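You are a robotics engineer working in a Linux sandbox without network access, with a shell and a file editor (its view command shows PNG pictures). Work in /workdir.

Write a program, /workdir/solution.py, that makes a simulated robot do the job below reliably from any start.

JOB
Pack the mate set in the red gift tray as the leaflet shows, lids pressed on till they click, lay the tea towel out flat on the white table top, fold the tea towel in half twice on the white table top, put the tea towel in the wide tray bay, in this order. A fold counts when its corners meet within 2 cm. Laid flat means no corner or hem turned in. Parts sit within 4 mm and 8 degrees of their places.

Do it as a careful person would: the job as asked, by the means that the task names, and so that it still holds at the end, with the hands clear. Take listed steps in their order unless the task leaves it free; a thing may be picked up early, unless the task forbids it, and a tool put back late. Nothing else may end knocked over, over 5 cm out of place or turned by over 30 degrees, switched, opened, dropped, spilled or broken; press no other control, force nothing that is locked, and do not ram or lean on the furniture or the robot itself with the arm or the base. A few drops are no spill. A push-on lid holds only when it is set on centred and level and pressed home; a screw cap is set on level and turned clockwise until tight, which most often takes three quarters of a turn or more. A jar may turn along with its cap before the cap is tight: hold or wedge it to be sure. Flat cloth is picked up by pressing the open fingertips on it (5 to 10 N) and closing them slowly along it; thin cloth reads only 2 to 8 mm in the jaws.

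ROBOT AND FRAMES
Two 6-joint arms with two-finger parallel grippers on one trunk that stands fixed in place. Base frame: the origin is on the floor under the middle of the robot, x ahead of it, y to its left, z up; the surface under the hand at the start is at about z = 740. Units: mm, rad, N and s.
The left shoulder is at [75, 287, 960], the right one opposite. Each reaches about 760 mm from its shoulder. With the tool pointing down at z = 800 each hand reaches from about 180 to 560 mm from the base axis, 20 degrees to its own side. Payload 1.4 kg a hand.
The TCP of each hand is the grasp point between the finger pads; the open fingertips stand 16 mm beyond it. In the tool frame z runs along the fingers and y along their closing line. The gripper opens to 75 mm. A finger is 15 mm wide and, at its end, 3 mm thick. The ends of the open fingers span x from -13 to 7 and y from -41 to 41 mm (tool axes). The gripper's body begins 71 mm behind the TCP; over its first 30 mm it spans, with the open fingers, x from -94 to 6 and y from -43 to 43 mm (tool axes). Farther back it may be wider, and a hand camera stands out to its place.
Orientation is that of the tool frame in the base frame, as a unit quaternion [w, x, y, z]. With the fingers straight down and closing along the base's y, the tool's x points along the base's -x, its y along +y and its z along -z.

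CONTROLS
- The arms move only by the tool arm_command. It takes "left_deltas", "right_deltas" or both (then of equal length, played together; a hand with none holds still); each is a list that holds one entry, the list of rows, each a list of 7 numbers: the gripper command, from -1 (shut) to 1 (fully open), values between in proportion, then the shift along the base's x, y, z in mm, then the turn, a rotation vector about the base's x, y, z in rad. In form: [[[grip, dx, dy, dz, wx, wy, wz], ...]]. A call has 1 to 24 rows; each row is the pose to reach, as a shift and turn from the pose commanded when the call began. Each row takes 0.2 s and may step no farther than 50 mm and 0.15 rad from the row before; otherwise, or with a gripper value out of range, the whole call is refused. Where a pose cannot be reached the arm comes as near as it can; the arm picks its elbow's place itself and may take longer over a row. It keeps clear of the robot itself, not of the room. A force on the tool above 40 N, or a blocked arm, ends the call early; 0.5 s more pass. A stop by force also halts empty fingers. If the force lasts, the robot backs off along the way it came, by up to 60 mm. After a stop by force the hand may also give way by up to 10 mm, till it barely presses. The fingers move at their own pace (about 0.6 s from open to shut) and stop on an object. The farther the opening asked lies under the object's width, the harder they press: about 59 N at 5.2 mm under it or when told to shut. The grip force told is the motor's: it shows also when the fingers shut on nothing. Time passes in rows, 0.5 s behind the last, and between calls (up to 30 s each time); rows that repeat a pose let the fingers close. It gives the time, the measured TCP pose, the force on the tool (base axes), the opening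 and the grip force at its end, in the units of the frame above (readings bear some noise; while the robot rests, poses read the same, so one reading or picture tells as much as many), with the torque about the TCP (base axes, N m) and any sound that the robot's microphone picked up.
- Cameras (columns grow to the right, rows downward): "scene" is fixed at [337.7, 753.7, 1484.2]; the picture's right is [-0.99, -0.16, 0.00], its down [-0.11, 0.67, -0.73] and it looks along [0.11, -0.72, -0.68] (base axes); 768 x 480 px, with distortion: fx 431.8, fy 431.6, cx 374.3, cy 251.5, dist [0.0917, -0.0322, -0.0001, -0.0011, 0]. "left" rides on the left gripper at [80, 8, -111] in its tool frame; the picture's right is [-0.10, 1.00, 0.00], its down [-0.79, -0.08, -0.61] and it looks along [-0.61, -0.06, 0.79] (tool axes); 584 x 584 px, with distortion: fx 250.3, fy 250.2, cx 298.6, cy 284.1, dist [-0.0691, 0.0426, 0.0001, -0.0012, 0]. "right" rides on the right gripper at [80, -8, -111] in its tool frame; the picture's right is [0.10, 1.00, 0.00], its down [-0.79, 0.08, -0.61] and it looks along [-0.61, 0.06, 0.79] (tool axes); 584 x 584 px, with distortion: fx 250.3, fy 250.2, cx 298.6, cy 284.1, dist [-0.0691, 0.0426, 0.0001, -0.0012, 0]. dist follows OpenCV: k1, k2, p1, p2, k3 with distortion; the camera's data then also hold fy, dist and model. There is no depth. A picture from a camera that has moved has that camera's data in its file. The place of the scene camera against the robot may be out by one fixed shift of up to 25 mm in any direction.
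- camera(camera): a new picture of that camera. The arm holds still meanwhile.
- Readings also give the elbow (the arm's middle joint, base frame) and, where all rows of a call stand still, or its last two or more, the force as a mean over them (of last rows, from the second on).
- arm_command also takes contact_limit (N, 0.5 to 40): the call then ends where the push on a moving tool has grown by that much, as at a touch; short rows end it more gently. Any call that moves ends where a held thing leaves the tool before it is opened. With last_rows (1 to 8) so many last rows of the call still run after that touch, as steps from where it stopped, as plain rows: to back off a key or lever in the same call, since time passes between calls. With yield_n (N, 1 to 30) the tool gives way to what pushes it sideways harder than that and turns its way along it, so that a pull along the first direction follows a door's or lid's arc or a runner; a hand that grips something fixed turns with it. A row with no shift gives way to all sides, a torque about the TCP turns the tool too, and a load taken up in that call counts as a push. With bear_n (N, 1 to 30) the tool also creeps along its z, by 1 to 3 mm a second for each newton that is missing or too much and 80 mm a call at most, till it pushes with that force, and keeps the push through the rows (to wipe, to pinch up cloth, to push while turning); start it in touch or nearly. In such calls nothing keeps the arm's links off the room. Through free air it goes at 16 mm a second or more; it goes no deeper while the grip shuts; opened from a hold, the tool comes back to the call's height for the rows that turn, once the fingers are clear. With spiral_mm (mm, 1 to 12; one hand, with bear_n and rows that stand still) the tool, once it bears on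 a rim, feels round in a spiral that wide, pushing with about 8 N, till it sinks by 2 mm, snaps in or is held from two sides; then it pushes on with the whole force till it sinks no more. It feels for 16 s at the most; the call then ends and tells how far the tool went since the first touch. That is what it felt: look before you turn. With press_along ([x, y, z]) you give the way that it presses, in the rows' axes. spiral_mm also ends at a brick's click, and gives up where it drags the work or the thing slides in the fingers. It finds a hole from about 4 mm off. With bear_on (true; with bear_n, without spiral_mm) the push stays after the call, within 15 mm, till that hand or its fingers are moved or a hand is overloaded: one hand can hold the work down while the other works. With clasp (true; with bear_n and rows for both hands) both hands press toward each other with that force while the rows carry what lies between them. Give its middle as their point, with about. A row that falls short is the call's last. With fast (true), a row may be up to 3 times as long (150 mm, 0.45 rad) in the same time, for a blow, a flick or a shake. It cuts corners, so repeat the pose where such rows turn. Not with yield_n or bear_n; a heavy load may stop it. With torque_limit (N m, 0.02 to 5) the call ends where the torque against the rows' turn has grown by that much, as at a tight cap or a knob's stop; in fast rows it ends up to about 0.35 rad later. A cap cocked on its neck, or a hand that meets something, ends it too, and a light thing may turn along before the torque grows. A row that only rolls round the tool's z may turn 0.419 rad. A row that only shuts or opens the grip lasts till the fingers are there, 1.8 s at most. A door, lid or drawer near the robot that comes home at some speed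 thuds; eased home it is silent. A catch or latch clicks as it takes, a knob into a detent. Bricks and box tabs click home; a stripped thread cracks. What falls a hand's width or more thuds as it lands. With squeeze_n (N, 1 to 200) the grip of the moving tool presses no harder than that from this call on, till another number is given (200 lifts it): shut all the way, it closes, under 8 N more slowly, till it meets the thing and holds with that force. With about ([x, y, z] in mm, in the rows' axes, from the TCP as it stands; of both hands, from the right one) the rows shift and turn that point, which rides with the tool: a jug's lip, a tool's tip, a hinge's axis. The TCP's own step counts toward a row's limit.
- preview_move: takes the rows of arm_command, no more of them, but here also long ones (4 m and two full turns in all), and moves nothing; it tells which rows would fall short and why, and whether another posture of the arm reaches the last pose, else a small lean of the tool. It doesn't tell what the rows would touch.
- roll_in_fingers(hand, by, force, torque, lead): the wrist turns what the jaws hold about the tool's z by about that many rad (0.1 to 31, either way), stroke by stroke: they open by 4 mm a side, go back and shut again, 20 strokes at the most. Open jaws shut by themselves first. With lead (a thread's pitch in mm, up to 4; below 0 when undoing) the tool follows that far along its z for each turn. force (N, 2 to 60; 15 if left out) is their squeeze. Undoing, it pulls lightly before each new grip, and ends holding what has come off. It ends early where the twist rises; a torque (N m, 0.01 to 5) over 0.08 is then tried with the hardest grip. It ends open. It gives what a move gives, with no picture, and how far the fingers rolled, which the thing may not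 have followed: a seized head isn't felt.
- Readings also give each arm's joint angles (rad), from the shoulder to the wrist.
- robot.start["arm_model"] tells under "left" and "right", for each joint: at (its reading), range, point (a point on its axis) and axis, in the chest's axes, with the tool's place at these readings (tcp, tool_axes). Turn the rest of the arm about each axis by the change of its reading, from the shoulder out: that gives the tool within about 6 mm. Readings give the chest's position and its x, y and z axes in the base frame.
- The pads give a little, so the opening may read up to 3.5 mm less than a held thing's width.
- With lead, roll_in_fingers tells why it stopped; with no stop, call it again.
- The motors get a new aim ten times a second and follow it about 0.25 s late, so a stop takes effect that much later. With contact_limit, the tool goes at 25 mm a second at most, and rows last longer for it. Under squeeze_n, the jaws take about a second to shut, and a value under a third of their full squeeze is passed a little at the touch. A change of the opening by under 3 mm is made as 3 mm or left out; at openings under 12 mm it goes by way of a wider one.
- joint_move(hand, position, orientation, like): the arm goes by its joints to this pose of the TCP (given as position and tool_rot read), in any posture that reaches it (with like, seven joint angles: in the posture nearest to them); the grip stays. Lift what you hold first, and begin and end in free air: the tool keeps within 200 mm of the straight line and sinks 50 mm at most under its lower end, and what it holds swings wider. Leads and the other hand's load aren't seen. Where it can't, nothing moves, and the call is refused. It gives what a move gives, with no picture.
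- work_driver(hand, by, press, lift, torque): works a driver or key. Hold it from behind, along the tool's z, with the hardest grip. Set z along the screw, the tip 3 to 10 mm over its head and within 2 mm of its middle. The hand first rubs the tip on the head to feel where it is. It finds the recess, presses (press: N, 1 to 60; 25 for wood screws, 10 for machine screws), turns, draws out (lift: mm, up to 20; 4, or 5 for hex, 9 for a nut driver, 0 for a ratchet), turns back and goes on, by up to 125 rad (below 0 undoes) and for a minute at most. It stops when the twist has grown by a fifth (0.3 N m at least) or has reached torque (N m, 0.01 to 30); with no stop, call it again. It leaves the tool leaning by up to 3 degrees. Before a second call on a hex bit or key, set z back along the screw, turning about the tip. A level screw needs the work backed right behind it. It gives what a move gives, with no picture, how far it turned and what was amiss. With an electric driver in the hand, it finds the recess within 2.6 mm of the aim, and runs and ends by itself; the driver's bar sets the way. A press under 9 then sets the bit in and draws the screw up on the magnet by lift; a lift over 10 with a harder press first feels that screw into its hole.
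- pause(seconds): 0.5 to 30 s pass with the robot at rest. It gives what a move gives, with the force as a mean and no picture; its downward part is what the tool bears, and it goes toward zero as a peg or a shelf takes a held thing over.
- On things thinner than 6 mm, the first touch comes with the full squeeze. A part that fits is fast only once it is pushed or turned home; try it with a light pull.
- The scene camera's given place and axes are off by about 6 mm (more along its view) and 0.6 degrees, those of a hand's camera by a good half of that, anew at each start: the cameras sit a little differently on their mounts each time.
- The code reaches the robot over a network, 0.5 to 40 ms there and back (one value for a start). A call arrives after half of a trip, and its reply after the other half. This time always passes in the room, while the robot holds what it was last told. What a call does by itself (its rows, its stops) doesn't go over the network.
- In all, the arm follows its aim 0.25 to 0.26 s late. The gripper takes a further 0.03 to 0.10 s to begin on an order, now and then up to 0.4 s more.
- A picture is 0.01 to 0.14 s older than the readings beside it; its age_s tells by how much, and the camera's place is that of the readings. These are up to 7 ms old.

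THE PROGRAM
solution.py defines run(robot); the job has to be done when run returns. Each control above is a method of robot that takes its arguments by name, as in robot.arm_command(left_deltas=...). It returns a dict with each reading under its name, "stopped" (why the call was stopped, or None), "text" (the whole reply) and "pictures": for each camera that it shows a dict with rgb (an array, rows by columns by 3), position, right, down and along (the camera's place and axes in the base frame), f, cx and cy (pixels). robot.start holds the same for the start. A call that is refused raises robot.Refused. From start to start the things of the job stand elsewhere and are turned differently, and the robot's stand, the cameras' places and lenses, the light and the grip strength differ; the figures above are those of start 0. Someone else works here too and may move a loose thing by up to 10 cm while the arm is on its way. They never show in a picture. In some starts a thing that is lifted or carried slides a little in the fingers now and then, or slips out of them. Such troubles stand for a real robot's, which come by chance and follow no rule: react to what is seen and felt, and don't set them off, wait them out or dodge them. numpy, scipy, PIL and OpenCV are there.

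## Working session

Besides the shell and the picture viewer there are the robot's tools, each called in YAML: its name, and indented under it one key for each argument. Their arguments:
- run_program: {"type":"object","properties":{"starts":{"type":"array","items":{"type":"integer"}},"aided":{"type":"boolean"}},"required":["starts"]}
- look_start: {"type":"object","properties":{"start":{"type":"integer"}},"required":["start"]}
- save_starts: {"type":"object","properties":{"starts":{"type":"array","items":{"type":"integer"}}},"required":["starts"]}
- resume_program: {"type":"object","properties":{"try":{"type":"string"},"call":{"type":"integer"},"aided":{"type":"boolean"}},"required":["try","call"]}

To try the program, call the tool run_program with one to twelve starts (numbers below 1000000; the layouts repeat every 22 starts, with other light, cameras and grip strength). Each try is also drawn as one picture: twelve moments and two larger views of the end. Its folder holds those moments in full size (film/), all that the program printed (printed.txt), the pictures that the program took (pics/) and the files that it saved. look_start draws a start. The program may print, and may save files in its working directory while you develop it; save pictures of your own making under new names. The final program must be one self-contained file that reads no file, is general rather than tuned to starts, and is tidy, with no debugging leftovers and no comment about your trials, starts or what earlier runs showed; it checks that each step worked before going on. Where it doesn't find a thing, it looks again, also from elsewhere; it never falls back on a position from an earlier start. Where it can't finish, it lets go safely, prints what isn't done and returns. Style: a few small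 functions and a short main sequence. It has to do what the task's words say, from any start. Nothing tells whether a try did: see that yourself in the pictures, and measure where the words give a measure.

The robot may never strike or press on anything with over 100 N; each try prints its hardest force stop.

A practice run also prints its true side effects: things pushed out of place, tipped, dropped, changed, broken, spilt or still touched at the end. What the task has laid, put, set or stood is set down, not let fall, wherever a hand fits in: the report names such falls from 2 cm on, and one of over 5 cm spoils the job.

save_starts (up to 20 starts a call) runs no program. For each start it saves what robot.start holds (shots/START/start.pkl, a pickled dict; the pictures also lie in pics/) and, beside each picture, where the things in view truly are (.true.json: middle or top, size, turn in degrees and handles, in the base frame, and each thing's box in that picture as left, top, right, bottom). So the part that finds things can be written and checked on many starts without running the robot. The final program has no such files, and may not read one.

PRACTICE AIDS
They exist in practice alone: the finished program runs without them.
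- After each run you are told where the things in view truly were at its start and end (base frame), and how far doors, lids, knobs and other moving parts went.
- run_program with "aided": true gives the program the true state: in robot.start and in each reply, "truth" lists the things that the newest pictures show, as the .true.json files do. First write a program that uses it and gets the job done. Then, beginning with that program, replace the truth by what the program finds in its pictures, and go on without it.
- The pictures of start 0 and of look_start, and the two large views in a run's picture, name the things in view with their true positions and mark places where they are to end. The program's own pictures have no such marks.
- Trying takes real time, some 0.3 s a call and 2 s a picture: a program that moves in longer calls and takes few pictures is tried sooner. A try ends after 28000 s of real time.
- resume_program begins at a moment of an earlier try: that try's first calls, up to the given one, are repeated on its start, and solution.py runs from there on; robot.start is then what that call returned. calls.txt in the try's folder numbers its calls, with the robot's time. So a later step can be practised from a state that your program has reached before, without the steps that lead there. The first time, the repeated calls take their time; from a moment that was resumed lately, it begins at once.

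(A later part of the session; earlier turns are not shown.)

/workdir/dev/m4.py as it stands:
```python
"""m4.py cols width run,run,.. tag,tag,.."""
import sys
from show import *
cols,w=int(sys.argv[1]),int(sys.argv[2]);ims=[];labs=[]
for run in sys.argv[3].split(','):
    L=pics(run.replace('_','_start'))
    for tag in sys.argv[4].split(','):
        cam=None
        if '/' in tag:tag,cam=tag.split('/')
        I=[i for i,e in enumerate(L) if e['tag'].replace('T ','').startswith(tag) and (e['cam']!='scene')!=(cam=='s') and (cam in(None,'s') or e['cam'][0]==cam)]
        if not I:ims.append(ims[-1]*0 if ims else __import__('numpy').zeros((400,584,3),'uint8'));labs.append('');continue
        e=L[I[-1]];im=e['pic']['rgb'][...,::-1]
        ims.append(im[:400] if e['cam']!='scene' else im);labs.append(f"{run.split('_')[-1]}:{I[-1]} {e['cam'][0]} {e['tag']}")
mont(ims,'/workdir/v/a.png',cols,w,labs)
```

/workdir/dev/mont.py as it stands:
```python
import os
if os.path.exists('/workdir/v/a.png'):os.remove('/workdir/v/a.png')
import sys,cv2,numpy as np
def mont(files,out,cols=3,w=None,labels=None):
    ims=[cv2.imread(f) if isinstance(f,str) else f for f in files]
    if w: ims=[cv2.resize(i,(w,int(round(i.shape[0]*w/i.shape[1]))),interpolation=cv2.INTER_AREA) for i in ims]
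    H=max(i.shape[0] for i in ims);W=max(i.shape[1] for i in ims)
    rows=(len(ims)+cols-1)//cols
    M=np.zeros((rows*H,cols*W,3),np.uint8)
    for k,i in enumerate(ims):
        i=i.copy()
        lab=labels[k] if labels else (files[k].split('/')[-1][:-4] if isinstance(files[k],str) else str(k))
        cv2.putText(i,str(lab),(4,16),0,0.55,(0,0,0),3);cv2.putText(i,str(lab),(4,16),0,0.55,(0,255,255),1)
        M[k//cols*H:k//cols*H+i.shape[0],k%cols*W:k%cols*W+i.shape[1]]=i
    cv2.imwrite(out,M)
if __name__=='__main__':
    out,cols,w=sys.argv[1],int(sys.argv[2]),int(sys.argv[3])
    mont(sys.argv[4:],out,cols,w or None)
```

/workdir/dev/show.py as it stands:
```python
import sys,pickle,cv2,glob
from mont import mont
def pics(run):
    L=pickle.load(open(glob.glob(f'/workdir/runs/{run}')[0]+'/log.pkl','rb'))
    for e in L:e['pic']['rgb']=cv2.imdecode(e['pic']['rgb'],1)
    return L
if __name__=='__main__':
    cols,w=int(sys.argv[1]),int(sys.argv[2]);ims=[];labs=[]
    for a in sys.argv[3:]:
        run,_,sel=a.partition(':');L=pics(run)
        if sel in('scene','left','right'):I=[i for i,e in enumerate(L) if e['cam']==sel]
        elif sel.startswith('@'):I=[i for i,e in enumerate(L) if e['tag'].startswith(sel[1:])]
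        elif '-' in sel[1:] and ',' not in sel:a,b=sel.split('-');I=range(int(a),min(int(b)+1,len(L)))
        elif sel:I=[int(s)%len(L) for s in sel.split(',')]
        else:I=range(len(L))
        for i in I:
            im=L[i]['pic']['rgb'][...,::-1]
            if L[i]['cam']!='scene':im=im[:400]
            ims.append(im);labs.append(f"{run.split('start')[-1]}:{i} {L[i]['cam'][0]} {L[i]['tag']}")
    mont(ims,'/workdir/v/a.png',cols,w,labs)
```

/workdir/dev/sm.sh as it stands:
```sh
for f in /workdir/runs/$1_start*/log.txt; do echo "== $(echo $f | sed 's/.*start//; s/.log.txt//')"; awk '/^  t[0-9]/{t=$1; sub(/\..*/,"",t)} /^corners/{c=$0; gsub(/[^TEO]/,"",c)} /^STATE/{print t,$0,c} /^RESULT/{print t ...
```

```bash
cd /workdir; bash dev/sm.sh 055 | grep -E "^==|fold2|carried|on rim|bay|place|trouble|crease|fold1|hems" | cut -c1-125
```

```text
== 1
t296 hems 453 401 [[389,422],[405,25],[455,-7],[414,460]]
t326 fold1 [[6.0],[5.0]] 03:[2,2,1] 12:[12,6,2] 32:[-39,458,0] max 461
t377 fold2 [6.0,12.0,18.0] 03:[3,-4,0] 12:[13,5,3] 32:[11,15,9] max 21 769.0
t381 crease way 251 97 03:[3,-4,0] 12:[13,5,3] 32:[11,15,9] max 21
t395 crease way 7 90 03:[4,-4,-1] 12:[13,5,3] 32:[12,14,10] max 21
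t406 crease way 6 90 03:[4,-4,-1] 12:[14,5,3] 32:[13,15,10] max 22
t425 carried 03:[21,61,0] 12:[1,2,-1] 32:[-32,-61,-2] max 71
t429 on rim 03:[5,22,22] 12:[1,5,1] 32:[-56,-12,-28] max 66 [23.1 47.7 60.5] [ 0.3 -0.5 -0.8]
t442 bay [25.  25.3] 94 [] 03:[3,16,30] 12:[1,4,2] 32:[-55,-12,-26] max 65 800.0
t458 bay [-9.8  6.2] 7 [array[46.]] 03:[-31,1,-1] 12:[-1,2,-2] 32:[25,-52,-1] max 60 794.0
t458 place [[-115,52,1],[-110,105,1],[-109,103,3],[-84,51,2]]
== 11
t367 hems 434 431 [[385,470],[410,76],[434,27],[439,496]]
t394 fold1 [[8.0],[7.0]] 03:[-8,8,1] 12:[14,9,2] 32:[5,476,0] max 484
t434 fold2 [10.0,14.0,19.0] 03:[-4,-9,-1] 12:[14,10,0] 32:[14,-6,5] max 26 768.0
t438 crease way 262 97 03:[-4,-9,-1] 12:[14,10,0] 32:[14,-6,5] max 26
t451 crease way 0 90 03:[-5,-9,-1] 12:[14,7,0] 32:[13,-8,5] max 25
t472 carried 03:[21,36,0] 12:[12,-9,0] 32:[-10,-37,-3] max 42
t475 on rim 03:[1,11,0] 12:[12,-8,-2] 32:[12,-13,-5] max 18 [17.7 54.1 57.3] [ 0.3 -0.4 -0.9]
t488 bay [17.4 -0.6] 80 [array[15.]] 03:[1,11,0] 12:[12,-8,-2] 32:[12,-13,-5] max 18 780.0
t505 trouble the folded towel is not where it should be
== 16
t203 hems 449 419 [[379,374],[397,-18],[459,-53],[431,414]]
t233 fold1 [[6.0],[10.0]] 03:[-6,-5,1] 12:[-10,-4,1] 32:[-29,462,3] max 466
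t276 trouble the folded towel is not where it should be
== 31
t423 hems 461 423 [[381,395],[399,-3],[465,-27],[433,441]]
t452 fold1 [[5.0],[5.0]] 03:[-4,0,0] 12:[-2,2,2] 32:[-34,474,8] max 476
t492 trouble the folded towel is not where it should be
== 37
t443 hems 440 400 [[389,369],[406,-40],[444,-64],[401,394]]
t470 fold1 [[4.0]] 03:[11,-7,-5] 12:[-8,27,2] 32:[-35,463,9] max 464
t520 fold2 [[],8.0,8.0] 03:[21,7,-2] 12:[-5,26,2] 32:[-7,2,2] max 27 773.0
t524 crease way 245 89 03:[21,7,-2] 12:[-5,26,2] 32:[-7,2,2] max 27
t537 crease way 2 89 03:[20,6,-2] 12:[-4,26,2] 32:[-5,3,2] max 26
t555 carried 03:[15,33,-1] 12:[-8,-5,1] 32:[-16,-66,-4] max 68
t559 on rim 03:[9,16,16] 12:[-8,-7,-3] 32:[-11,-39,2] max 41 [21.  48.3 59.2] [ 0.1 -0.8 -0.6]
== 39
t217 hems 456 422 [[388,371],[403,-24],[460,-63],[441,402]]
t245 fold1 [[7.0],[1.0]] 03:[-9,3,3] 12:[5,6,2] 32:[-19,464,0] max 468
t294 fold2 [8.0,14.0,14.0] 03:[1,-9,0] 12:[5,6,0] 32:[8,4,5] max 13 760.0
t298 crease way 258 96 03:[1,-9,0] 12:[5,6,0] 32:[8,4,5] max 13
t311 crease way 2 89 03:[0,-9,0] 12:[6,5,0] 32:[9,3,5] max 12
t329 carried 03:[-17,41,0] 12:[2,-7,0] 32:[25,-53,0] max 59
t333 on rim 03:[-13,23,35] 12:[0,-8,-4] 32:[19,-32,-44] max 58 [ 0.3 52.  60. ] [ 0.1 -0.7 -0.7]
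t345 bay [-6.5 21.2] 90 [] 03:[-14,17,30] 12:[0,-7,-6] 32:[20,-23,-42] max 52 793.0
t361 bay [-5.2 14.5] 18 [array[20.]] 03:[-59,0,24] 12:[10,-1,0] 32:[78,0,-22] max 81 780.0
t372 bay [-2.3  3.4] 4 [array[21.]] 03:[-45,-11,0] 12:[6,5,-7] 32:[58,24,-7] max 63 779.0
t372 place [[-92,102,1],[-99,94,1],[-105,89,8],[-47,113,1]]
== 50
t453 hems 442 407 [[403,421],[402,28],[441,-14],[428,459]]
t480 fold1 [[4.0],[1.0]] 03:[13,-11,0] 12:[3,-7,3] 32:[-4,474,0] max 481
t530 fold2 [4.0,13.0,14.0] 03:[12,4,-1] 12:[3,-7,4] 32:[-7,3,8] max 15 769.0
t535 crease way 247 94 03:[12,4,-1] 12:[3,-7,4] 32:[-7,3,8] max 15
t549 crease way 7 89 03:[12,3,-1] 12:[2,-7,4] 32:[-7,4,9] max 15
== 66
== 73
t278 hems 455 415 [[401,450],[404,78],[457,45],[437,515]]
t305 fold1 [[5.0],[0.0]] 03:[-1,0,4] 12:[8,3,3] 32:[-16,477,0] max 477
t347 fold2 [4.0,9.0,9.0] 03:[-3,-8,-3] 12:[7,3,1] 32:[7,5,4] max 9 765.0
t352 crease way 251 95 03:[-3,-8,-3] 12:[7,3,1] 32:[7,5,4] max 9
t365 crease way 2 91 03:[-4,-8,-3] 12:[7,3,1] 32:[8,5,4] max 10
t384 carried 03:[-17,24,-1] 12:[3,-12,0] 32:[32,-43,1] max 54
t388 on rim 03:[-10,4,17] 12:[6,-10,-13] 32:[25,-17,-45] max 54 [11.2 49.1 62.7] [ 0.3 -0.3 -0.9]
t400 bay [ 1.8 20.3] 84 [] 03:[-11,5,17] 12:[7,-9,-13] 32:[26,-16,-45] max 54 791.0
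t414 bay [-3.2 -1.6] 12 [array[32.]] 03:[-20,-4,0] 12:[12,6,-1] 32:[45,17,-1] max 48 786.0
t423 bay [1.6 0.1] 5 [array[23.]] 03:[-19,-7,0] 12:[11,8,-1] 32:[42,23,-1] max 48 781.0
t423 place [[-84,97,1],[-96,89,1],[-107,81,2],[-65,104,1]]
== 76
t440 hems 452 406 [[394,361],[403,-26],[454,-59],[412,405]]
t469 fold1 [[5.0]] 03:[-4,1,3] 12:[5,4,6] 32:[-28,474,0] max 476
t538 fold2 [5.0,1.0,7.0] 03:[7,-2,-8] 12:[6,4,4] 32:[0,11,14] max 18 766.0
t542 crease way 250 91 03:[7,-2,-8] 12:[6,4,4] 32:[0,11,14] max 18
t555 crease way 2 89 03:[8,-2,-8] 12:[6,4,4] 32:[0,10,14] max 17
== 78
t310 hems 437 392 [[393,368],[403,-25],[443,-51],[401,418]]
t337 fold1 [[0.0]] 03:[-3,-4,2] 12:[6,1,4] 32:[-32,477,0] max 478
t388 fold2 [0.0,13.0,15.0] 03:[17,3,-3] 12:[6,1,1] 32:[2,-12,6] max 21 771.0
t391 crease way 257 86 03:[17,3,-3] 12:[6,1,1] 32:[2,-12,6] max 21
t406 crease way 4 90 03:[17,3,-3] 12:[6,1,1] 32:[3,-11,7] max 22
t424 carried 03:[21,6,0] 12:[5,-18,1] 32:[-5,-22,-1] max 23
t429 on rim 03:[12,8,0] 12:[2,-19,-5] 32:[4,-31,-7] max 32 [10.7 47.6 62.5] [ 0.  -0.8 -0.6]
t442 bay [-9.4 19.1] 91 [array[21.]] 03:[12,8,0] 12:[2,-18,-5] 32:[4,-30,-7] max 31 789.0
t458 bay [ 4.9 -1.8] 25 [] 03:[6,1,0] 12:[17,2,-5] 32:[29,4,-16] max 39 781.0
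t468 bay [5.7 5.3] 1 [] 03:[4,4,1] 12:[15,6,-2] 32:[25,13,-10] max 35 776.0
t468 place [[-77,100,2],[-91,89,9],[-106,83,11],[-81,96,1]]
== 8
t415 hems 453 423 [[397,344],[405,-34],[453,-69],[432,397]]
t443 fold1 [[0.0],[11.0]] 03:[0,-7,-5] 12:[2,-9,5] 32:[-18,470,9] max 479
t484 fold2 [3.0,7.0,8.0] 03:[2,3,0] 12:[3,-9,3] 32:[4,-8,4] max 10 762.0
t488 crease way 253 95 03:[2,3,0] 12:[3,-9,3] 32:[4,-8,4] max 10
t502 crease way 3 89 03:[2,3,0] 12:[2,-9,3] 32:[3,-8,4] max 10
t520 carried 03:[2,4,1] 12:[3,3,-2] 32:[2,-4,-5] max 8
t525 on rim 03:[1,-1,1] 12:[2,2,-1] 32:[1,1,-4] max 4 [21.5 46.3 64.6] [ 0.2 -0.8 -0.6]
t537 bay [13.4 -0.4] 93 [] 03:[1,-2,2] 12:[2,1,-1] 32:[1,1,-5] max 5 774.0
t553 bay [7.1 5.3] 10 [array[8.]] 03:[-2,-1,0] 12:[-2,2,-4] 32:[3,4,-5] max 7 771.0
```

```bash
cd /workdir/dev; python3 m4.py 6 320 055_39,055_8,055_78,055_1,055_73 "flip1/s,flip2/s,carried/s,rim/s,free/s,place/s"
```

```text
(no output)
```

View /workdir/v/a.png

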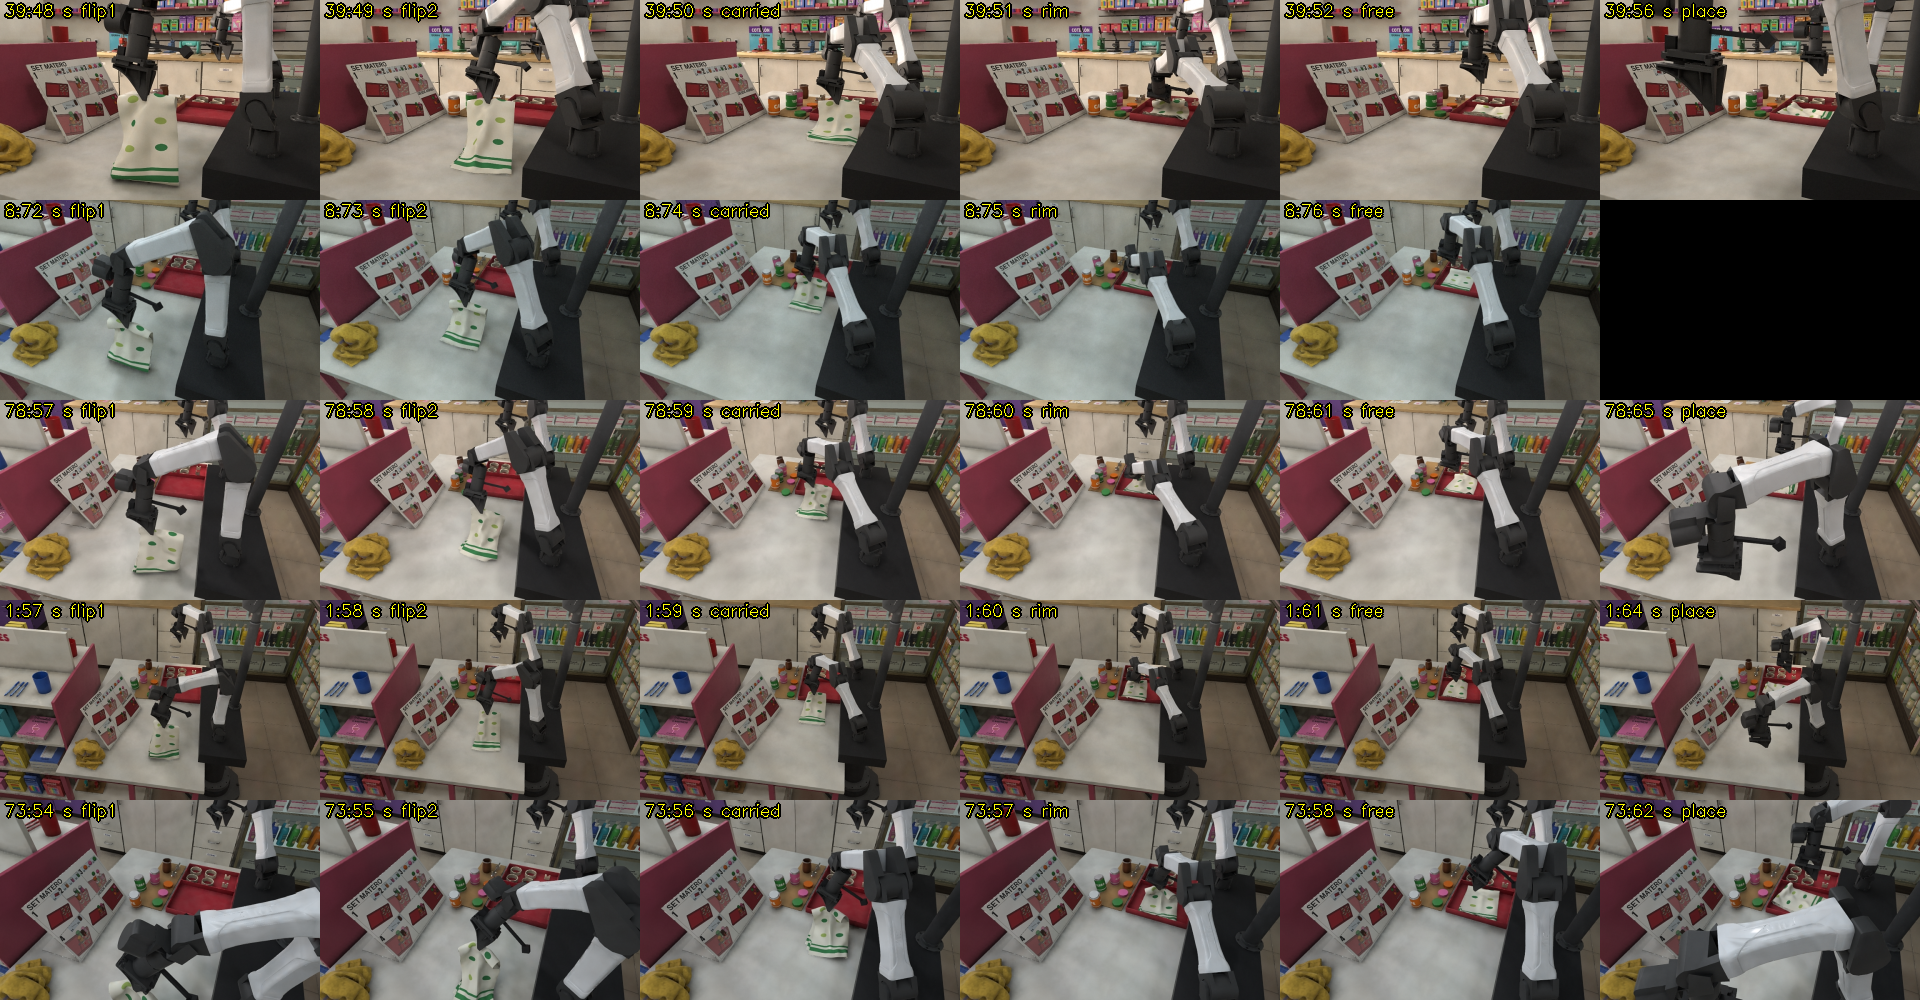

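```bash
cd /workdir; for s in 39 1 11 37 73 8 78; do echo "== $s"; grep -E "^PIC [0-9]+ scene (flip1|flip2|carried|rim|free)|^PIC [0-9]+ left T held" runs/055_start$s/log.txt | tail -6 | cut -c5-130 | sed 's/, /,/g'; done; cd dev; cat show.py; cat crop.py
```

```text
== 39
47 left T held [[432,310,746],[429,321,741],[424,315,741],[433,327,748]] 0.24 788.0
48 scene flip1 [[424,348,742],[419,359,743],[414,354,741],[398,270,741]] 0.08 966.0
49 scene flip2 [[412,276,741],[405,282,741],[403,291,741],[415,226,741]] 0.17 916.0
50 scene carried [[391,43,741],[385,48,741],[383,55,741],[408,2,741]] 0.22 861.0
51 scene rim [[401,-177,781],[395,-176,786],[395,-168,790],[414,-200,746]] 0.21 817.0
52 scene free [[401,-183,776],[395,-184,782],[395,-177,788],[415,-200,746]] 0.25 793.0
== 1
56 left T held [[448,364,751],[446,358,744],[432,353,741],[445,369,750]] 0.26 777.0
57 scene flip1 [[426,374,741],[440,396,741],[429,400,741],[406,333,750]] 0.08 975.0
58 scene flip2 [[423,332,741],[435,333,743],[432,335,744],[391,274,741]] 0.16 916.0
59 scene carried [[413,103,741],[425,105,742],[424,103,743],[392,42,741]] 0.2 863.0
60 scene rim [[389,-116,776],[441,-121,783],[440,-126,782],[384,-138,754]] 0.2 819.0
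61 scene free [[387,-128,783],[440,-128,781],[439,-132,779],[384,-144,753]] 0.23 800.0
== 11
69 left T held [[452,427,745],[458,448,741],[444,440,741],[458,438,745]] 0.24 780.0
70 scene flip1 [[426,388,741],[428,396,749],[423,419,747],[416,378,746]] 0.07 969.0
71 scene flip2 [[449,327,741],[447,320,743],[441,334,743],[414,301,741]] 0.12 921.0
72 scene carried [[388,121,741],[389,113,744],[377,122,744],[367,85,741]] 0.17 875.0
73 scene rim [[404,-86,746],[403,-92,749],[391,-84,751],[403,-97,746]] 0.18 825.0
74 scene free [[404,-86,746],[403,-92,749],[391,-84,751],[403,-97,746]] 0.2 780.0
== 37
65 left T held [[416,543,763],[413,111,744],[419,83,742],[402,545,772]] 0.49 780.0
72 left T held [[431,337,741],[412,352,743],[416,326,743],[412,331,744]] 0.24 776.0
73 scene flip1 [[410,288,743],[410,345,743],[415,331,741],[397,293,749]] 0.08 966.0
74 scene flip2 [[424,250,741],[416,284,747],[424,290,748],[413,209,751]] 0.18 914.0
75 scene carried [[424,28,741],[417,56,747],[425,61,746],[409,-5,742]] 0.22 852.0
76 scene rim [[415,-180,776],[409,-164,755],[417,-157,758],[406,-196,760]] 0.21 807.0
== 73
53 left T held [[450,422,742],[453,427,742],[446,423,741],[454,430,745]] 0.22 785.0
54 scene flip1 [[416,429,741],[402,450,741],[398,474,741],[427,402,750]] 0.07 974.0
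55 scene flip2 [[426,346,741],[416,359,741],[415,375,741],[420,309,741]] 0.13 920.0
56 scene carried [[377,129,741],[365,136,741],[362,148,741],[394,105,742]] 0.18 868.0
57 scene rim [[392,-83,763],[383,-80,778],[377,-70,791],[402,-87,746]] 0.19 824.0
58 scene free [[391,-83,763],[383,-81,778],[376,-72,791],[402,-88,746]] 0.25 791.0
== 8
71 left T held [[461,337,745],[457,332,744],[456,342,741],[459,334,745]] 0.24 784.0
72 scene flip1 [[462,339,743],[458,338,741],[456,352,741],[458,332,741]] 0.08 936.0
73 scene flip2 [[462,249,742],[462,252,744],[459,249,746],[460,245,741]] 0.14 895.0
74 scene carried [[431,-11,742],[430,-8,744],[427,-11,746],[429,-15,741]] 0.15 872.0
75 scene rim [[430,-198,748],[430,-196,750],[428,-198,751],[429,-197,747]] 0.17 823.0
76 scene free [[430,-201,748],[430,-199,750],[428,-200,751],[429,-199,746]] 0.25 774.0
== 78
56 left T held [[436,328,746],[423,337,742],[416,335,741],[421,328,748]] 0.25 787.0
57 scene flip1 [[417,359,742],[402,362,743],[402,355,741],[401,331,741]] 0.08 944.0
58 scene flip2 [[426,253,741],[414,254,743],[413,273,741],[403,250,741]] 0.17 899.0
59 scene carried [[411,4,741],[400,2,743],[395,20,742],[390,-2,741]] 0.19 871.0
60 scene rim [[419,-206,746],[405,-202,748],[403,-183,753],[407,-214,746]] 0.2 822.0
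61 scene free [[419,-205,746],[405,-201,748],[403,-183,753],[407,-213,746]] 0.25 789.0
import sys,pickle,cv2,glob
from mont import mont
def pics(run):
    L=pickle.load(open(glob.glob(f'/workdir/runs/{run}')[0]+'/log.pkl','rb'))
    for e in L:e['pic']['rgb']=cv2.imdecode(e['pic']['rgb'],1)
    return L
if __name__=='__main__':
    cols,w=int(sys.argv[1]),int(sys.argv[2]);ims=[];labs=[]
    for a in sys.argv[3:]:
        run,_,sel=a.partition(':');L=pics(run)
        if sel in('scene','left','right'):I=[i for i,e in enumerate(L) if e['cam']==sel]
        elif sel.startswith('@'):I=[i for i,e in enumerate(L) if e['tag'].startswith(sel[1:])]
        elif '-' in sel[1:] and ',' not in sel:a,b=sel.split('-');I=range(int(a),min(int(b)+1,len(L)))
        elif sel:I=[int(s)%len(L) for s in sel.split(',')]
        else:I=range(len(L))
        for i in I:
            im=L[i]['pic']['rgb'][...,::-1]
            if L[i]['cam']!='scene':im=im[:400]
            ims.append(im);labs.append(f"{run.split('start')[-1]}:{i} {L[i]['cam'][0]} {L[i]['tag']}")
    mont(ims,'/workdir/v/a.png',cols,w,labs)
"""crop.py cols run:i,j,..|a-b : close-ups round the fingertips"""
from show import *
import numpy as np
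ims=[];labs=[]
for a in sys.argv[2:]:
    run,_,sel=a.partition(':');L=pics(run)
    I=[i for i,e in enumerate(L) if e['tag'].startswith(sel[1:])] if sel[0]=='@' else range(int(sel.split('-')[0]),min(int(sel.split('-')[1])+1,len(L))) if '-' in sel else map(int,sel.split(','))
    for i in I:
        if L[i]['cam']!='scene':ims.append(np.ascontiguousarray(L[i]['pic']['rgb'][130:330,180:420,::-1]));labs.append(f"{run.split('start')[-1]}:{i} {L[i]['cam'][0]} {L[i]['tag'][2:]}")
mont(ims,'/workdir/v/a.png',int(sys.argv[1]),260,labs)
```

```bash
cd /workdir; for s in 16 31; do grep -E "^RESULT|^shove|^PIC" runs/055_start$s/log.txt | grep -B14 -m1 "trouble the folded" | cut -c1-150; echo; done; grep -E "^RESULT|^shove|^PIC" runs/055_start11/log.txt | grep -B9 -m1 "trouble the folded" | cut -c1-150;  bash dev/sm.sh 055 | grep -E "^==|STATE|four|trouble" | sed 's/\[near[a-z,]*\]//' | cut -c1-110
```

```text
RESULT end [305.5 552.9 742. ] -89 width 168 prior [303.3 555.8] -87
RESULT edge 700.9 way 0 03:[-5,-5,3] 12:[-11,-4,1] 32:[-38,468,-14] max 473
PIC 36 left T aim [[403, 543, 730], [435, 76, 742], [446, 80, 741], [408, 548, 727]] 0.51 752.0
RESULT end [343.7  84.3 742. ] 93 width 170 prior [314.3  88. ] 91
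PIC 37 left T under [[403, 544, 731], [435, 76, 742], [446, 80, 741], [407, 548, 726]] 0.51 752.0
RESULT held 2.9 35 4 depth 18 yaw 1
PIC 38 left T held [[400, 556, 752], [433, 87, 742], [443, 91, 741], [383, 550, 724]] 0.5 783.0
PIC 39 left T arc low [[444, 114, 799], [433, 87, 742], [443, 91, 741], [384, 177, 785]] 0.26 822.0
PIC 40 left T arc laid [[442, 85, 775], [433, 87, 742], [443, 91, 741], [382, 147, 762]] 0.25 781.0
RESULT laid2 03:[60,-62,13] 12:[-10,-4,1] 32:[-61,56,21] max 87
PIC 41 left T fold2 done [[443, 77, 746], [433, 86, 742], [443, 91, 741], [385, 157, 745]] 0.26 764.0
RESULT end None
PIC 42 left T fold2 done [[443, 77, 746], [433, 86, 742], [443, 91, 741], [385, 157, 745]] 0.26 764.0
RESULT end None
RESULT trouble the folded towel is not where it should be

RESULT end [307.6 598.8 742. ] -85 width 169 prior [306.6 600.5] -82
RESULT edge 702.6 way -4 03:[-3,-1,2] 12:[-2,2,3] 32:[-53,463,-24] max 467
PIC 61 left T aim [[408, 595, 719], [462, 135, 744], [464, 133, 741], [411, 596, 717]] 0.5 749.0
RESULT end [368.6 128.9 742. ] 96 width 168 prior [347.2 135.5] 95
PIC 62 left T under [[408, 595, 719], [462, 135, 744], [464, 133, 741], [411, 596, 717]] 0.5 749.0
RESULT held 2.7 35 16 depth 20 yaw 5
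PIC 63 left T held [[385, 604, 728], [460, 145, 743], [462, 143, 741], [397, 607, 725]] 0.49 777.0
PIC 64 left T arc low [[450, 193, 805], [460, 145, 743], [462, 143, 741], [380, 242, 762]] 0.25 815.0
PIC 65 left T arc laid [[455, 158, 771], [461, 145, 745], [462, 143, 742], [385, 213, 756]] 0.25 781.0
RESULT laid2 03:[70,-55,15] 12:[-1,2,3] 32:[-77,70,14] max 105
PIC 66 left T fold2 done [[464, 122, 742], [462, 146, 743], [464, 144, 741], [384, 213, 756]] 0.27 765.0
RESULT end None
PIC 67 left T fold2 done [[464, 122, 742], [462, 146, 743], [464, 144, 741], [384, 213, 756]] 0.27 765.0
RESULT end None
RESULT trouble the folded towel is not where it should be

RESULT end [303.4 -85.7 742. ] -79 width 157 prior [325.8 -47.4] -89
RESULT bay [17.4 -0.6] 80 [array([15.])] 03:[1,11,0] 12:[12,-8,-2] 32:[12,-13,-5] max 18 780.0
shove [-17.4   0.6   0. ] 80 miss [-13.3   0.7   1.1] -1
shove [-17.4   0.6   0. ] 80 miss [-3.4 -1.4  0.6] 0
shove [-17.4   0.6   0. ] 80 miss [-1.8  0.5  0.5] 0
PIC 76 right T bay look [[398, -83, 746], [397, -86, 753], [384, -83, 751], [398, -90, 746]] 0.2 777.0
RESULT end None
PIC 77 right T bay look [[398, -83, 746], [397, -86, 753], [384, -83, 751], [398, -90, 746]] 0.2 777.0
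RESULT end None
RESULT trouble the folded towel is not where it should be
== 1
t42 STATE 0 [-318,-494,-235,-246,-321,-274],[0,0,18,0],0.16,825.0 [] 
t163 STATE 1 [6,-8,-32,5,-11,-9],[0,0,0,0],0.96,757.0  OO
t247 STATE 2 [8,10,-1,8,4,4],[0,0,1,0],1.0,750.0  OOOO
t247 four [O,O,O,O] [15.  -0.2  5.6 15.5 -5.1 15.1]
== 11
t42 STATE 0 [-302,-482,-203,-233,-275,-227],[0,0,14,0],0.19,820.0 [] 
t170 STATE 1 [-174,-175,2,-189,-108,3],[0,15,0,0],0.55,781.0  OO
t247 STATE 2 [0,-11,3,-94,-41,5],[0,1,0,0],0.9,770.0  EO
t315 STATE 3 [10,8,7,-2,6,3],[0,0,0,0],0.99,757.0  OOO
t319 four [O,O,O,O] [ 6.4 -0.1  7.4  8.7  3.3 11.2]
t505 trouble the folded towel is not where it should be
t513 STATE 0 [-462,-567,-342,-336,-577,-449],[5,12,10,5],0.2,777.0 [] O
== 16
t41 STATE 0 [-298,-488,-227,-231,-292,-266],[0,0,0,0],0.18,815.0 [] 
t152 STATE 1 [-4,7,-8,6,-5,8],[0,0,0,0],0.98,756.0  OOOE
t156 four [O,O,O,O] [12.7 -0.3  1.5  2.2 -5.5 -3.6]
t276 trouble the folded towel is not where it should be
t284 STATE 0 [-452,-567,-250,-338,-496,-377],[5,1,0,4],0.26,764.0 [] E
t371 STATE 1 [-107,-213,-320,-278,-205,-73],[3,0,0,0],0.35,781.0  O
t443 STATE 2 [-68,-246,1,-283,-106,-14],[0,0,0,0],0.69,766.0  OOT
t512 STATE 3 [-31,2,-7,-56,-62,8],[0,9,2,0],0.96,758.0  OOO
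t516 four [O,T,O,O] [  6.1 -13.7   0.2   7.4   8.9   7.4]
== 31
t42 STATE 0 [-309,-481,-233,-228,-311,-282],[0,0,0,0],0.19,821.0 [] 
t155 STATE 1 [9,-4,-20,-18,-21,-13],[0,2,9,0],0.97,754.0  OO
t223 STATE 2 [10,4,-13,-1,-20,-18],[1,0,9,0],0.99,751.0  EOO
t230 four [E,O,O,O] [ 7.4 -4.4 10.7  6.1  7.6 11.3]
t300 STATE 3 [4,6,-26,-8,-36,-16],[1,0,0,0],0.95,759.0  OO
t367 STATE 4 [-20,-6,2,-2,-2,10],[7,0,6,0],0.99,754.0  OOE
t371 four [O,O,E,O] [10.  -1.2  1.1 15.5 10.2  4.1]
t492 trouble the folded towel is not where it should be
t500 STATE 0 [-441,-559,-228,-346,-479,-359],[1,2,0,15],0.27,765.0 [] O
== 37
t41 STATE 0 [-306,-497,-241,-242,-315,-287],[0,0,7,0],0.17,820.0 [] 
t163 STATE 1 [0,0,-23,-6,-52,-41],[0,12,0,9],0.97,756.0  OOO
t167 four [O,E,O,O] [  7.9 -13.8  -3.2   8.    1.5   7.4]
t242 STATE 2 [7,5,0,4,-8,-12],[1,9,0,0],1.0,755.0  OEOO
t242 four [O,E,O,O] [ 6.2  1.  -0.9 14.9  0.6 10.2]
t315 STATE 3 [4,-5,-47,-13,-41,-15],[0,10,0,0],0.92,764.0  OO
t389 STATE 4 [9,7,-11,-4,-21,-15],[0,8,0,0],1.0,750.0  OOO
t392 four [O,E,O,O] [ 4.5 -6.   1.7  9.6  2.2 12.5]
== 39
t41 STATE 0 [-298,-488,-225,-228,-291,-259],[0,0,5,0],0.18,823.0 [] 
t159 STATE 1 [6,8,-6,4,1,5],[0,0,0,0],0.99,751.0  OOO
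t162 four [O,O,O,O] [12.9 -7.2  5.9  7.1  0.9  8. ]
== 50
t42 STATE 0 [-309,-492,-226,-238,-302,-269],[0,0,15,0],0.18,819.0 [] T
t161 STATE 1 [6,4,-6,-13,-7,5],[0,2,0,1],0.95,755.0  OOO
t165 four [O,None,O,O] False
t248 STATE 2 [-6,-1,2,4,7,9],[0,2,0,2],0.99,752.0  OOEO
t248 four [O,O,O,E] [15.5 -7.3 -1.5 16.7  3.6  6.3]
t319 STATE 3 [4,-4,-48,-30,-29,10],[0,2,0,0],0.9,761.0  OO
t386 STATE 4 [9,12,-2,7,7,11],[0,2,0,3],1.0,750.0  OOOO
t386 four [O,O,O,O] [14.2 -1.2  3.6 15.5  0.1 10.4]
== 66
t42 STATE 0 [-298,-485,-233,-240,-299,-270],[0,0,8,0],0.17,822.0 [] 
t166 STATE 1 [4,8,-20,2,-45,-33],[0,0,0,9],0.96,757.0  TOOO
t166 four [T,O,O,O] [ 14.6 -10.7  -0.2   1.7 -14.    5.4]
t234 STATE 2 [11,14,-2,6,-7,-6],[0,0,0,0],1.0,754.0  OEOO
t234 four [O,E,O,O] [13.2 -0.6  6.3 13.1 -2.2 13. ]
t305 STATE 3 [12,11,6,2,-17,-25],[0,0,3,0],0.97,757.0  OOO
t309 four [O,None,O,O] False
t375 STATE 4 [11,2,4,-17,2,4],[0,0,3,0],0.95,772.0  OEOO
t381 four [O,None,O,O] False
t450 STATE 5 [-161,-54,5,-20,-88,11],[0,11,2,0],0.76,785.0  OOO
t524 STATE 6 [7,-3,-4,-24,-3,6],[0,1,2,0],0.96,759.0  OO
== 73
t42 STATE 0 [-308,-492,-198,-239,-276,-232],[0,0,8,1],0.19,820.0 [] 
t150 STATE 1 [6,-7,2,-29,1,7],[0,0,0,0],0.95,758.0  OO
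t218 STATE 2 [9,7,1,4,10,9],[0,1,0,0],1.0,748.0  OOO
t222 four [O,O,O,O] [13.8 -2.5  7.  12.3 -2.1 13.6]
== 76
t42 STATE 0 [-311,-484,-226,-237,-304,-258],[0,0,0,0],0.18,818.0 [] 
t157 STATE 1 [2,-44,-26,-66,-44,-43],[0,2,0,0],0.93,758.0  OO
t246 STATE 2 [6,4,-13,0,-9,-3],[0,1,5,14],0.98,755.0  OEOO
t246 four [O,E,O,O] [13.9  1.3  2.6 10.4 -9.2  8.3]
t318 STATE 3 [7,-3,-14,-27,-36,-25],[0,1,0,0],0.94,759.0  OO
t385 STATE 4 [7,9,-14,7,-4,5],[0,1,0,10],0.98,755.0  OOOO
t385 four [O,O,O,O] [ 12.2   2.8   3.5   7.7 -16.8  12. ]
== 78
t41 STATE 0 [-311,-484,-233,-227,-311,-274],[0,0,0,0],0.18,817.0 [] 
t160 STATE 1 [8,-2,-4,0,-3,-11],[0,1,0,0],0.97,755.0  EOOO
t160 four [E,O,O,O] [  7.3 -14.2   4.8  -4.6  -6.3   8.2]
t248 STATE 2 [6,9,1,8,7,6],[0,1,0,0],0.99,748.0  OOOO
t248 four [O,O,O,O] [ 9.6  2.3  1.1 14.3 -5.9 12.4]
== 8
t41 STATE 0 [-316,-502,-218,-241,-302,-268],[0,0,21,0],0.17,824.0 [] 
t158 STATE 1 [3,5,-18,1,-46,-40],[0,5,1,0],0.97,759.0  OOO
t162 four [O,None,O,O] False
t225 STATE 2 [9,10,-10,5,-22,-18],[0,7,0,0],1.0,756.0  OOO
t229 four [O,E,O,O] [ 7.   2.9  4.6 14.1  5.9  9.8]
t292 STATE 3 [6,5,-85,-9,-71,-12],[0,8,0,0],0.86,771.0  EOO
t359 STATE 4 [5,11,-8,4,-4,7],[0,6,0,0],0.98,751.0  OOOO
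t359 four [O,O,O,O] [ 14.4  -0.2   4.8   8.5 -12.7  11.6]
```

```bash
cd /workdir/dev; python3 show.py 5 380 055_start16:36-39,41 055_start31:61-64,66 055_start11:74-77; grep -A6 "T under" ../runs/055_start31/log.txt | head -12 | cut -c1-170;  grep -B3 "T under" ../runs/055_start31/log.txt | cut -c1-170; for r in 053 054 055; do grep -h -E "T under|T held" ../runs/${r}_start*/log.txt | awk '$NF>0 && $(NF-1)>0.4' | sed 's/, /,/g' | cut -c8-110; done
```

```text
PIC 62 left T under [[408, 595, 719], [462, 135, 744], [464, 133, 741], [411, 596, 717]] 0.5 749.0
  t475.6 r1406 l n10 [311.3 583.  770.2] e [1.8 1.5 6.1] [ 0.3 -0.5  0.1] F [-1.2 -4.1 -0.4] op 2.7  
RESULT held 2.7 35 16 depth 20 yaw 5
PIC 63 left T held [[385, 604, 728], [460, 145, 743], [462, 143, 741], [397, 607, 725]] 0.49 777.0
  t480.9 r1430 l n32 [354.  261.5 899.3] e [-1.1  0.5 -1.5] [-0.4  0.1  0.1] F [-1.9  2.2  0.1] op 2.2  
  t483.1 r1440 l n32 [366.7 161.4 814.9] e [-0.1 -0.1  0.2] [-0.4 -0.2 -0. ] F [-0.7  2.4  1.2] op 2.2  
PIC 64 left T arc low [[450, 193, 805], [460, 145, 743], [462, 143, 741], [380, 242, 762]] 0.25 815.0
RESULT end [368.6 128.9 742. ] 96 width 168 prior [347.2 135.5] 95
  t471.5 r1392 l n21 [310.8 588.3 748.7] e [ 2.3  1.4 -2.5] [0.4 0.6 0.4] F [ 1.3  1.9 -0.8] op 75.0  
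  t473.1 r1396 l n5 [313.4 558.4 748.7] e [-1.2  0.4 -0.5] [-0.   0.2 -0. ] F [ 2.3  3.  -1.8] op 75.0  
PIC 62 left T under [[408, 595, 719], [462, 135, 744], [464, 133, 741], [411, 596, 717]] 0.5 749.0
left T under [[413,588,734],[443,118,743],[455,128,741],[406,598,732]] 0.52 755.0
held 2.4 35 10 depth 14 yaw 2
left T held [[411,592,751],[442,119,743],[455,129,741],[405,598,756]] 0.51 770.0
left T under [[402,638,740],[435,171,743],[437,184,741],[394,643,735]] 0.5 760.0
held 51.4 35 28 depth 19 yaw 3
left T held [[405,641,733],[435,172,743],[437,185,741],[398,647,726]] 0.5 758.0
left T under [[409,642,727],[434,175,743],[436,188,741],[400,644,717]] 0.5 758.0
held 2.5 35 28 depth 15 yaw 3
left T held [[411,651,750],[433,177,743],[435,190,741],[398,657,748]] 0.5 774.0
 left T under [[455,178,744],[409,646,732],[405,644,716],[419,189,741]] 0.51 754.0
held 2.6 35 28 depth 18 yaw 5
 left T held [[455,182,744],[402,652,744],[398,658,740],[419,192,741]] 0.5 773.0
held 53.0 35 37 depth 23 yaw 1
held 4.4 35 37 depth 19 yaw 1
 left T under [[403,540,734],[439,73,751],[445,79,741],[396,548,724]] 0.5 758.0
held 2.6 35 4 depth 14 yaw 2
 left T held [[406,547,747],[436,77,751],[443,84,741],[393,556,758]] 0.5 775.0
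left T under [[401,546,733],[436,74,744],[438,78,741],[398,545,725]] 0.51 749.0
held 2.6 35 4 depth 19 yaw 3
left T held [[401,543,772],[435,76,744],[437,80,741],[397,548,767]] 0.5 778.0
held 4.1 35 7 depth 23 yaw 2
left T under [[408,589,736],[436,116,743],[446,129,741],[400,599,729]] 0.51 759.0
held 2.4 35 16 depth 14 yaw 1
left T held [[407,589,752],[436,116,743],[446,129,741],[398,599,754]] 0.51 772.0
 left T under [[377,582,735],[414,120,741],[422,117,742],[387,571,744]] 0.49 759.0
 left T held [[377,586,743],[414,120,741],[422,117,742],[388,571,756]] 0.49 779.0
 left T under [[395,545,734],[434,75,749],[440,81,741],[384,550,726]] 0.51 759.0
held 2.6 35 4 depth 17 yaw 4
 left T held [[398,547,766],[431,81,749],[437,86,741],[386,552,771]] 0.5 779.0
left T under [[409,644,726],[455,175,746],[460,177,741],[411,642,723]] 0.51 750.0
held 2.6 35 25 depth 17 yaw 6
left T held [[410,648,764],[454,178,746],[459,180,741],[408,652,750]] 0.5 774.0
 left T under [[410,540,737],[435,68,744],[439,76,741],[407,543,724]] 0.51 747.0
 left T held [[411,544,762],[433,74,744],[437,82,741],[406,552,757]] 0.49 779.0
 left T under [[412,540,741],[440,77,744],[435,71,741],[408,547,740]] 0.51 757.0
held 2.6 35 4 depth 15 yaw 1
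 left T held [[413,542,759],[440,77,744],[435,71,741],[410,544,760]] 0.51 771.0
held 3.8 35 7 depth 22 yaw 1
left T under [[379,525,741],[401,116,742],[411,71,741],[384,538,759]] 0.5 759.0
held 2.5 35 4 depth 20 yaw 2
left T held [[381,527,750],[400,119,742],[409,73,741],[395,531,769]] 0.49 774.0
left T under [[409,539,738],[438,72,745],[436,73,741],[404,540,725]] 0.51 752.0
held 2.3 35 4 depth 17 yaw 1
left T held [[410,536,760],[438,72,745],[436,73,741],[401,545,748]] 0.51 774.0
left T under [[393,534,741],[425,68,744],[425,69,741],[390,540,734]] 0.5 758.0
left T held [[395,533,759],[425,68,744],[425,69,741],[389,540,759]] 0.5 775.0
left T under [[394,555,729],[455,91,744],[451,78,741],[409,549,733]] 0.51 759.0
held 2.6 35 4 depth 20 yaw 6
left T held [[402,558,767],[454,93,744],[448,79,741],[411,548,760]] 0.5 784.0
left T under [[412,590,732],[449,123,743],[435,117,741],[410,586,733]] 0.51 758.0
held 2.2 35 10 depth 16 yaw 4
left T held [[410,593,749],[449,123,743],[435,117,741],[408,589,747]] 0.5 770.0
left T under [[407,648,727],[454,182,743],[441,172,741],[415,644,729]] 0.51 764.0
held 2.5 35 28 depth 19 yaw 7
left T held [[407,657,759],[454,187,743],[440,177,741],[411,652,753]] 0.5 774.0
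left T under [[403,544,731],[435,76,742],[446,80,741],[407,548,726]] 0.51 752.0
held 2.9 35 4 depth 18 yaw 1
left T held [[400,556,752],[433,87,742],[443,91,741],[383,550,724]] 0.5 783.0
left T under [[408,595,719],[462,135,744],[464,133,741],[411,596,717]] 0.5 749.0
held 2.7 35 16 depth 20 yaw 5
left T held [[385,604,728],[460,145,743],[462,143,741],[397,607,725]] 0.49 777.0
left T under [[410,542,741],[416,106,744],[422,78,742],[394,549,739]] 0.49 762.0
left T held [[416,543,763],[413,111,744],[419,83,742],[402,545,772]] 0.49 780.0
left T under [[391,542,737],[430,74,743],[424,67,741],[400,538,733]] 0.51 759.0
held 2.5 35 4 depth 16 yaw 3
left T held [[392,544,752],[429,75,743],[424,68,741],[397,542,746]] 0.5 775.0
left T under [[416,581,735],[433,118,744],[430,125,741],[403,591,729]] 0.51 759.0
left T held [[413,585,746],[433,118,744],[430,125,741],[402,592,753]] 0.5 771.0
left T under [[414,642,735],[450,173,744],[443,170,741],[415,641,732]] 0.51 758.0
held 2.3 35 28 depth 18 yaw 4
left T held [[412,646,755],[449,176,744],[442,173,741],[412,647,750]] 0.5 775.0
held 5.5 35 34 depth 20 yaw 1
left T under [[424,536,734],[438,68,747],[433,64,741],[422,532,728]] 0.51 758.0
held 2.3 35 4 depth 16 yaw 1
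left T held [[422,537,747],[438,68,747],[433,64,741],[416,539,743]] 0.5 774.0
left T under [[386,541,736],[424,73,745],[418,72,741],[389,544,732]] 0.48 765.0
left T held [[392,546,756],[422,75,745],[417,74,741],[387,550,756]] 0.48 781.0
left T under [[412,539,730],[459,76,746],[456,84,741],[410,548,728]] 0.5 748.0
held 2.6 35 4 depth 16 yaw 2
left T held [[414,542,763],[457,80,746],[455,89,741],[411,545,771]] 0.5 776.0Traceback (most recent call last):
  File "/workdir/dev/show.py", line 14, in <module>
    elif sel:I=[int(s)%len(L) for s in sel.split(',')]
                ~~~^^^
ValueError: invalid literal for int() with base 10: '36-39'
```

View /workdir/v/a.png

```text
The path /workdir/v/a.png does not exist. Please provide a valid path.
```

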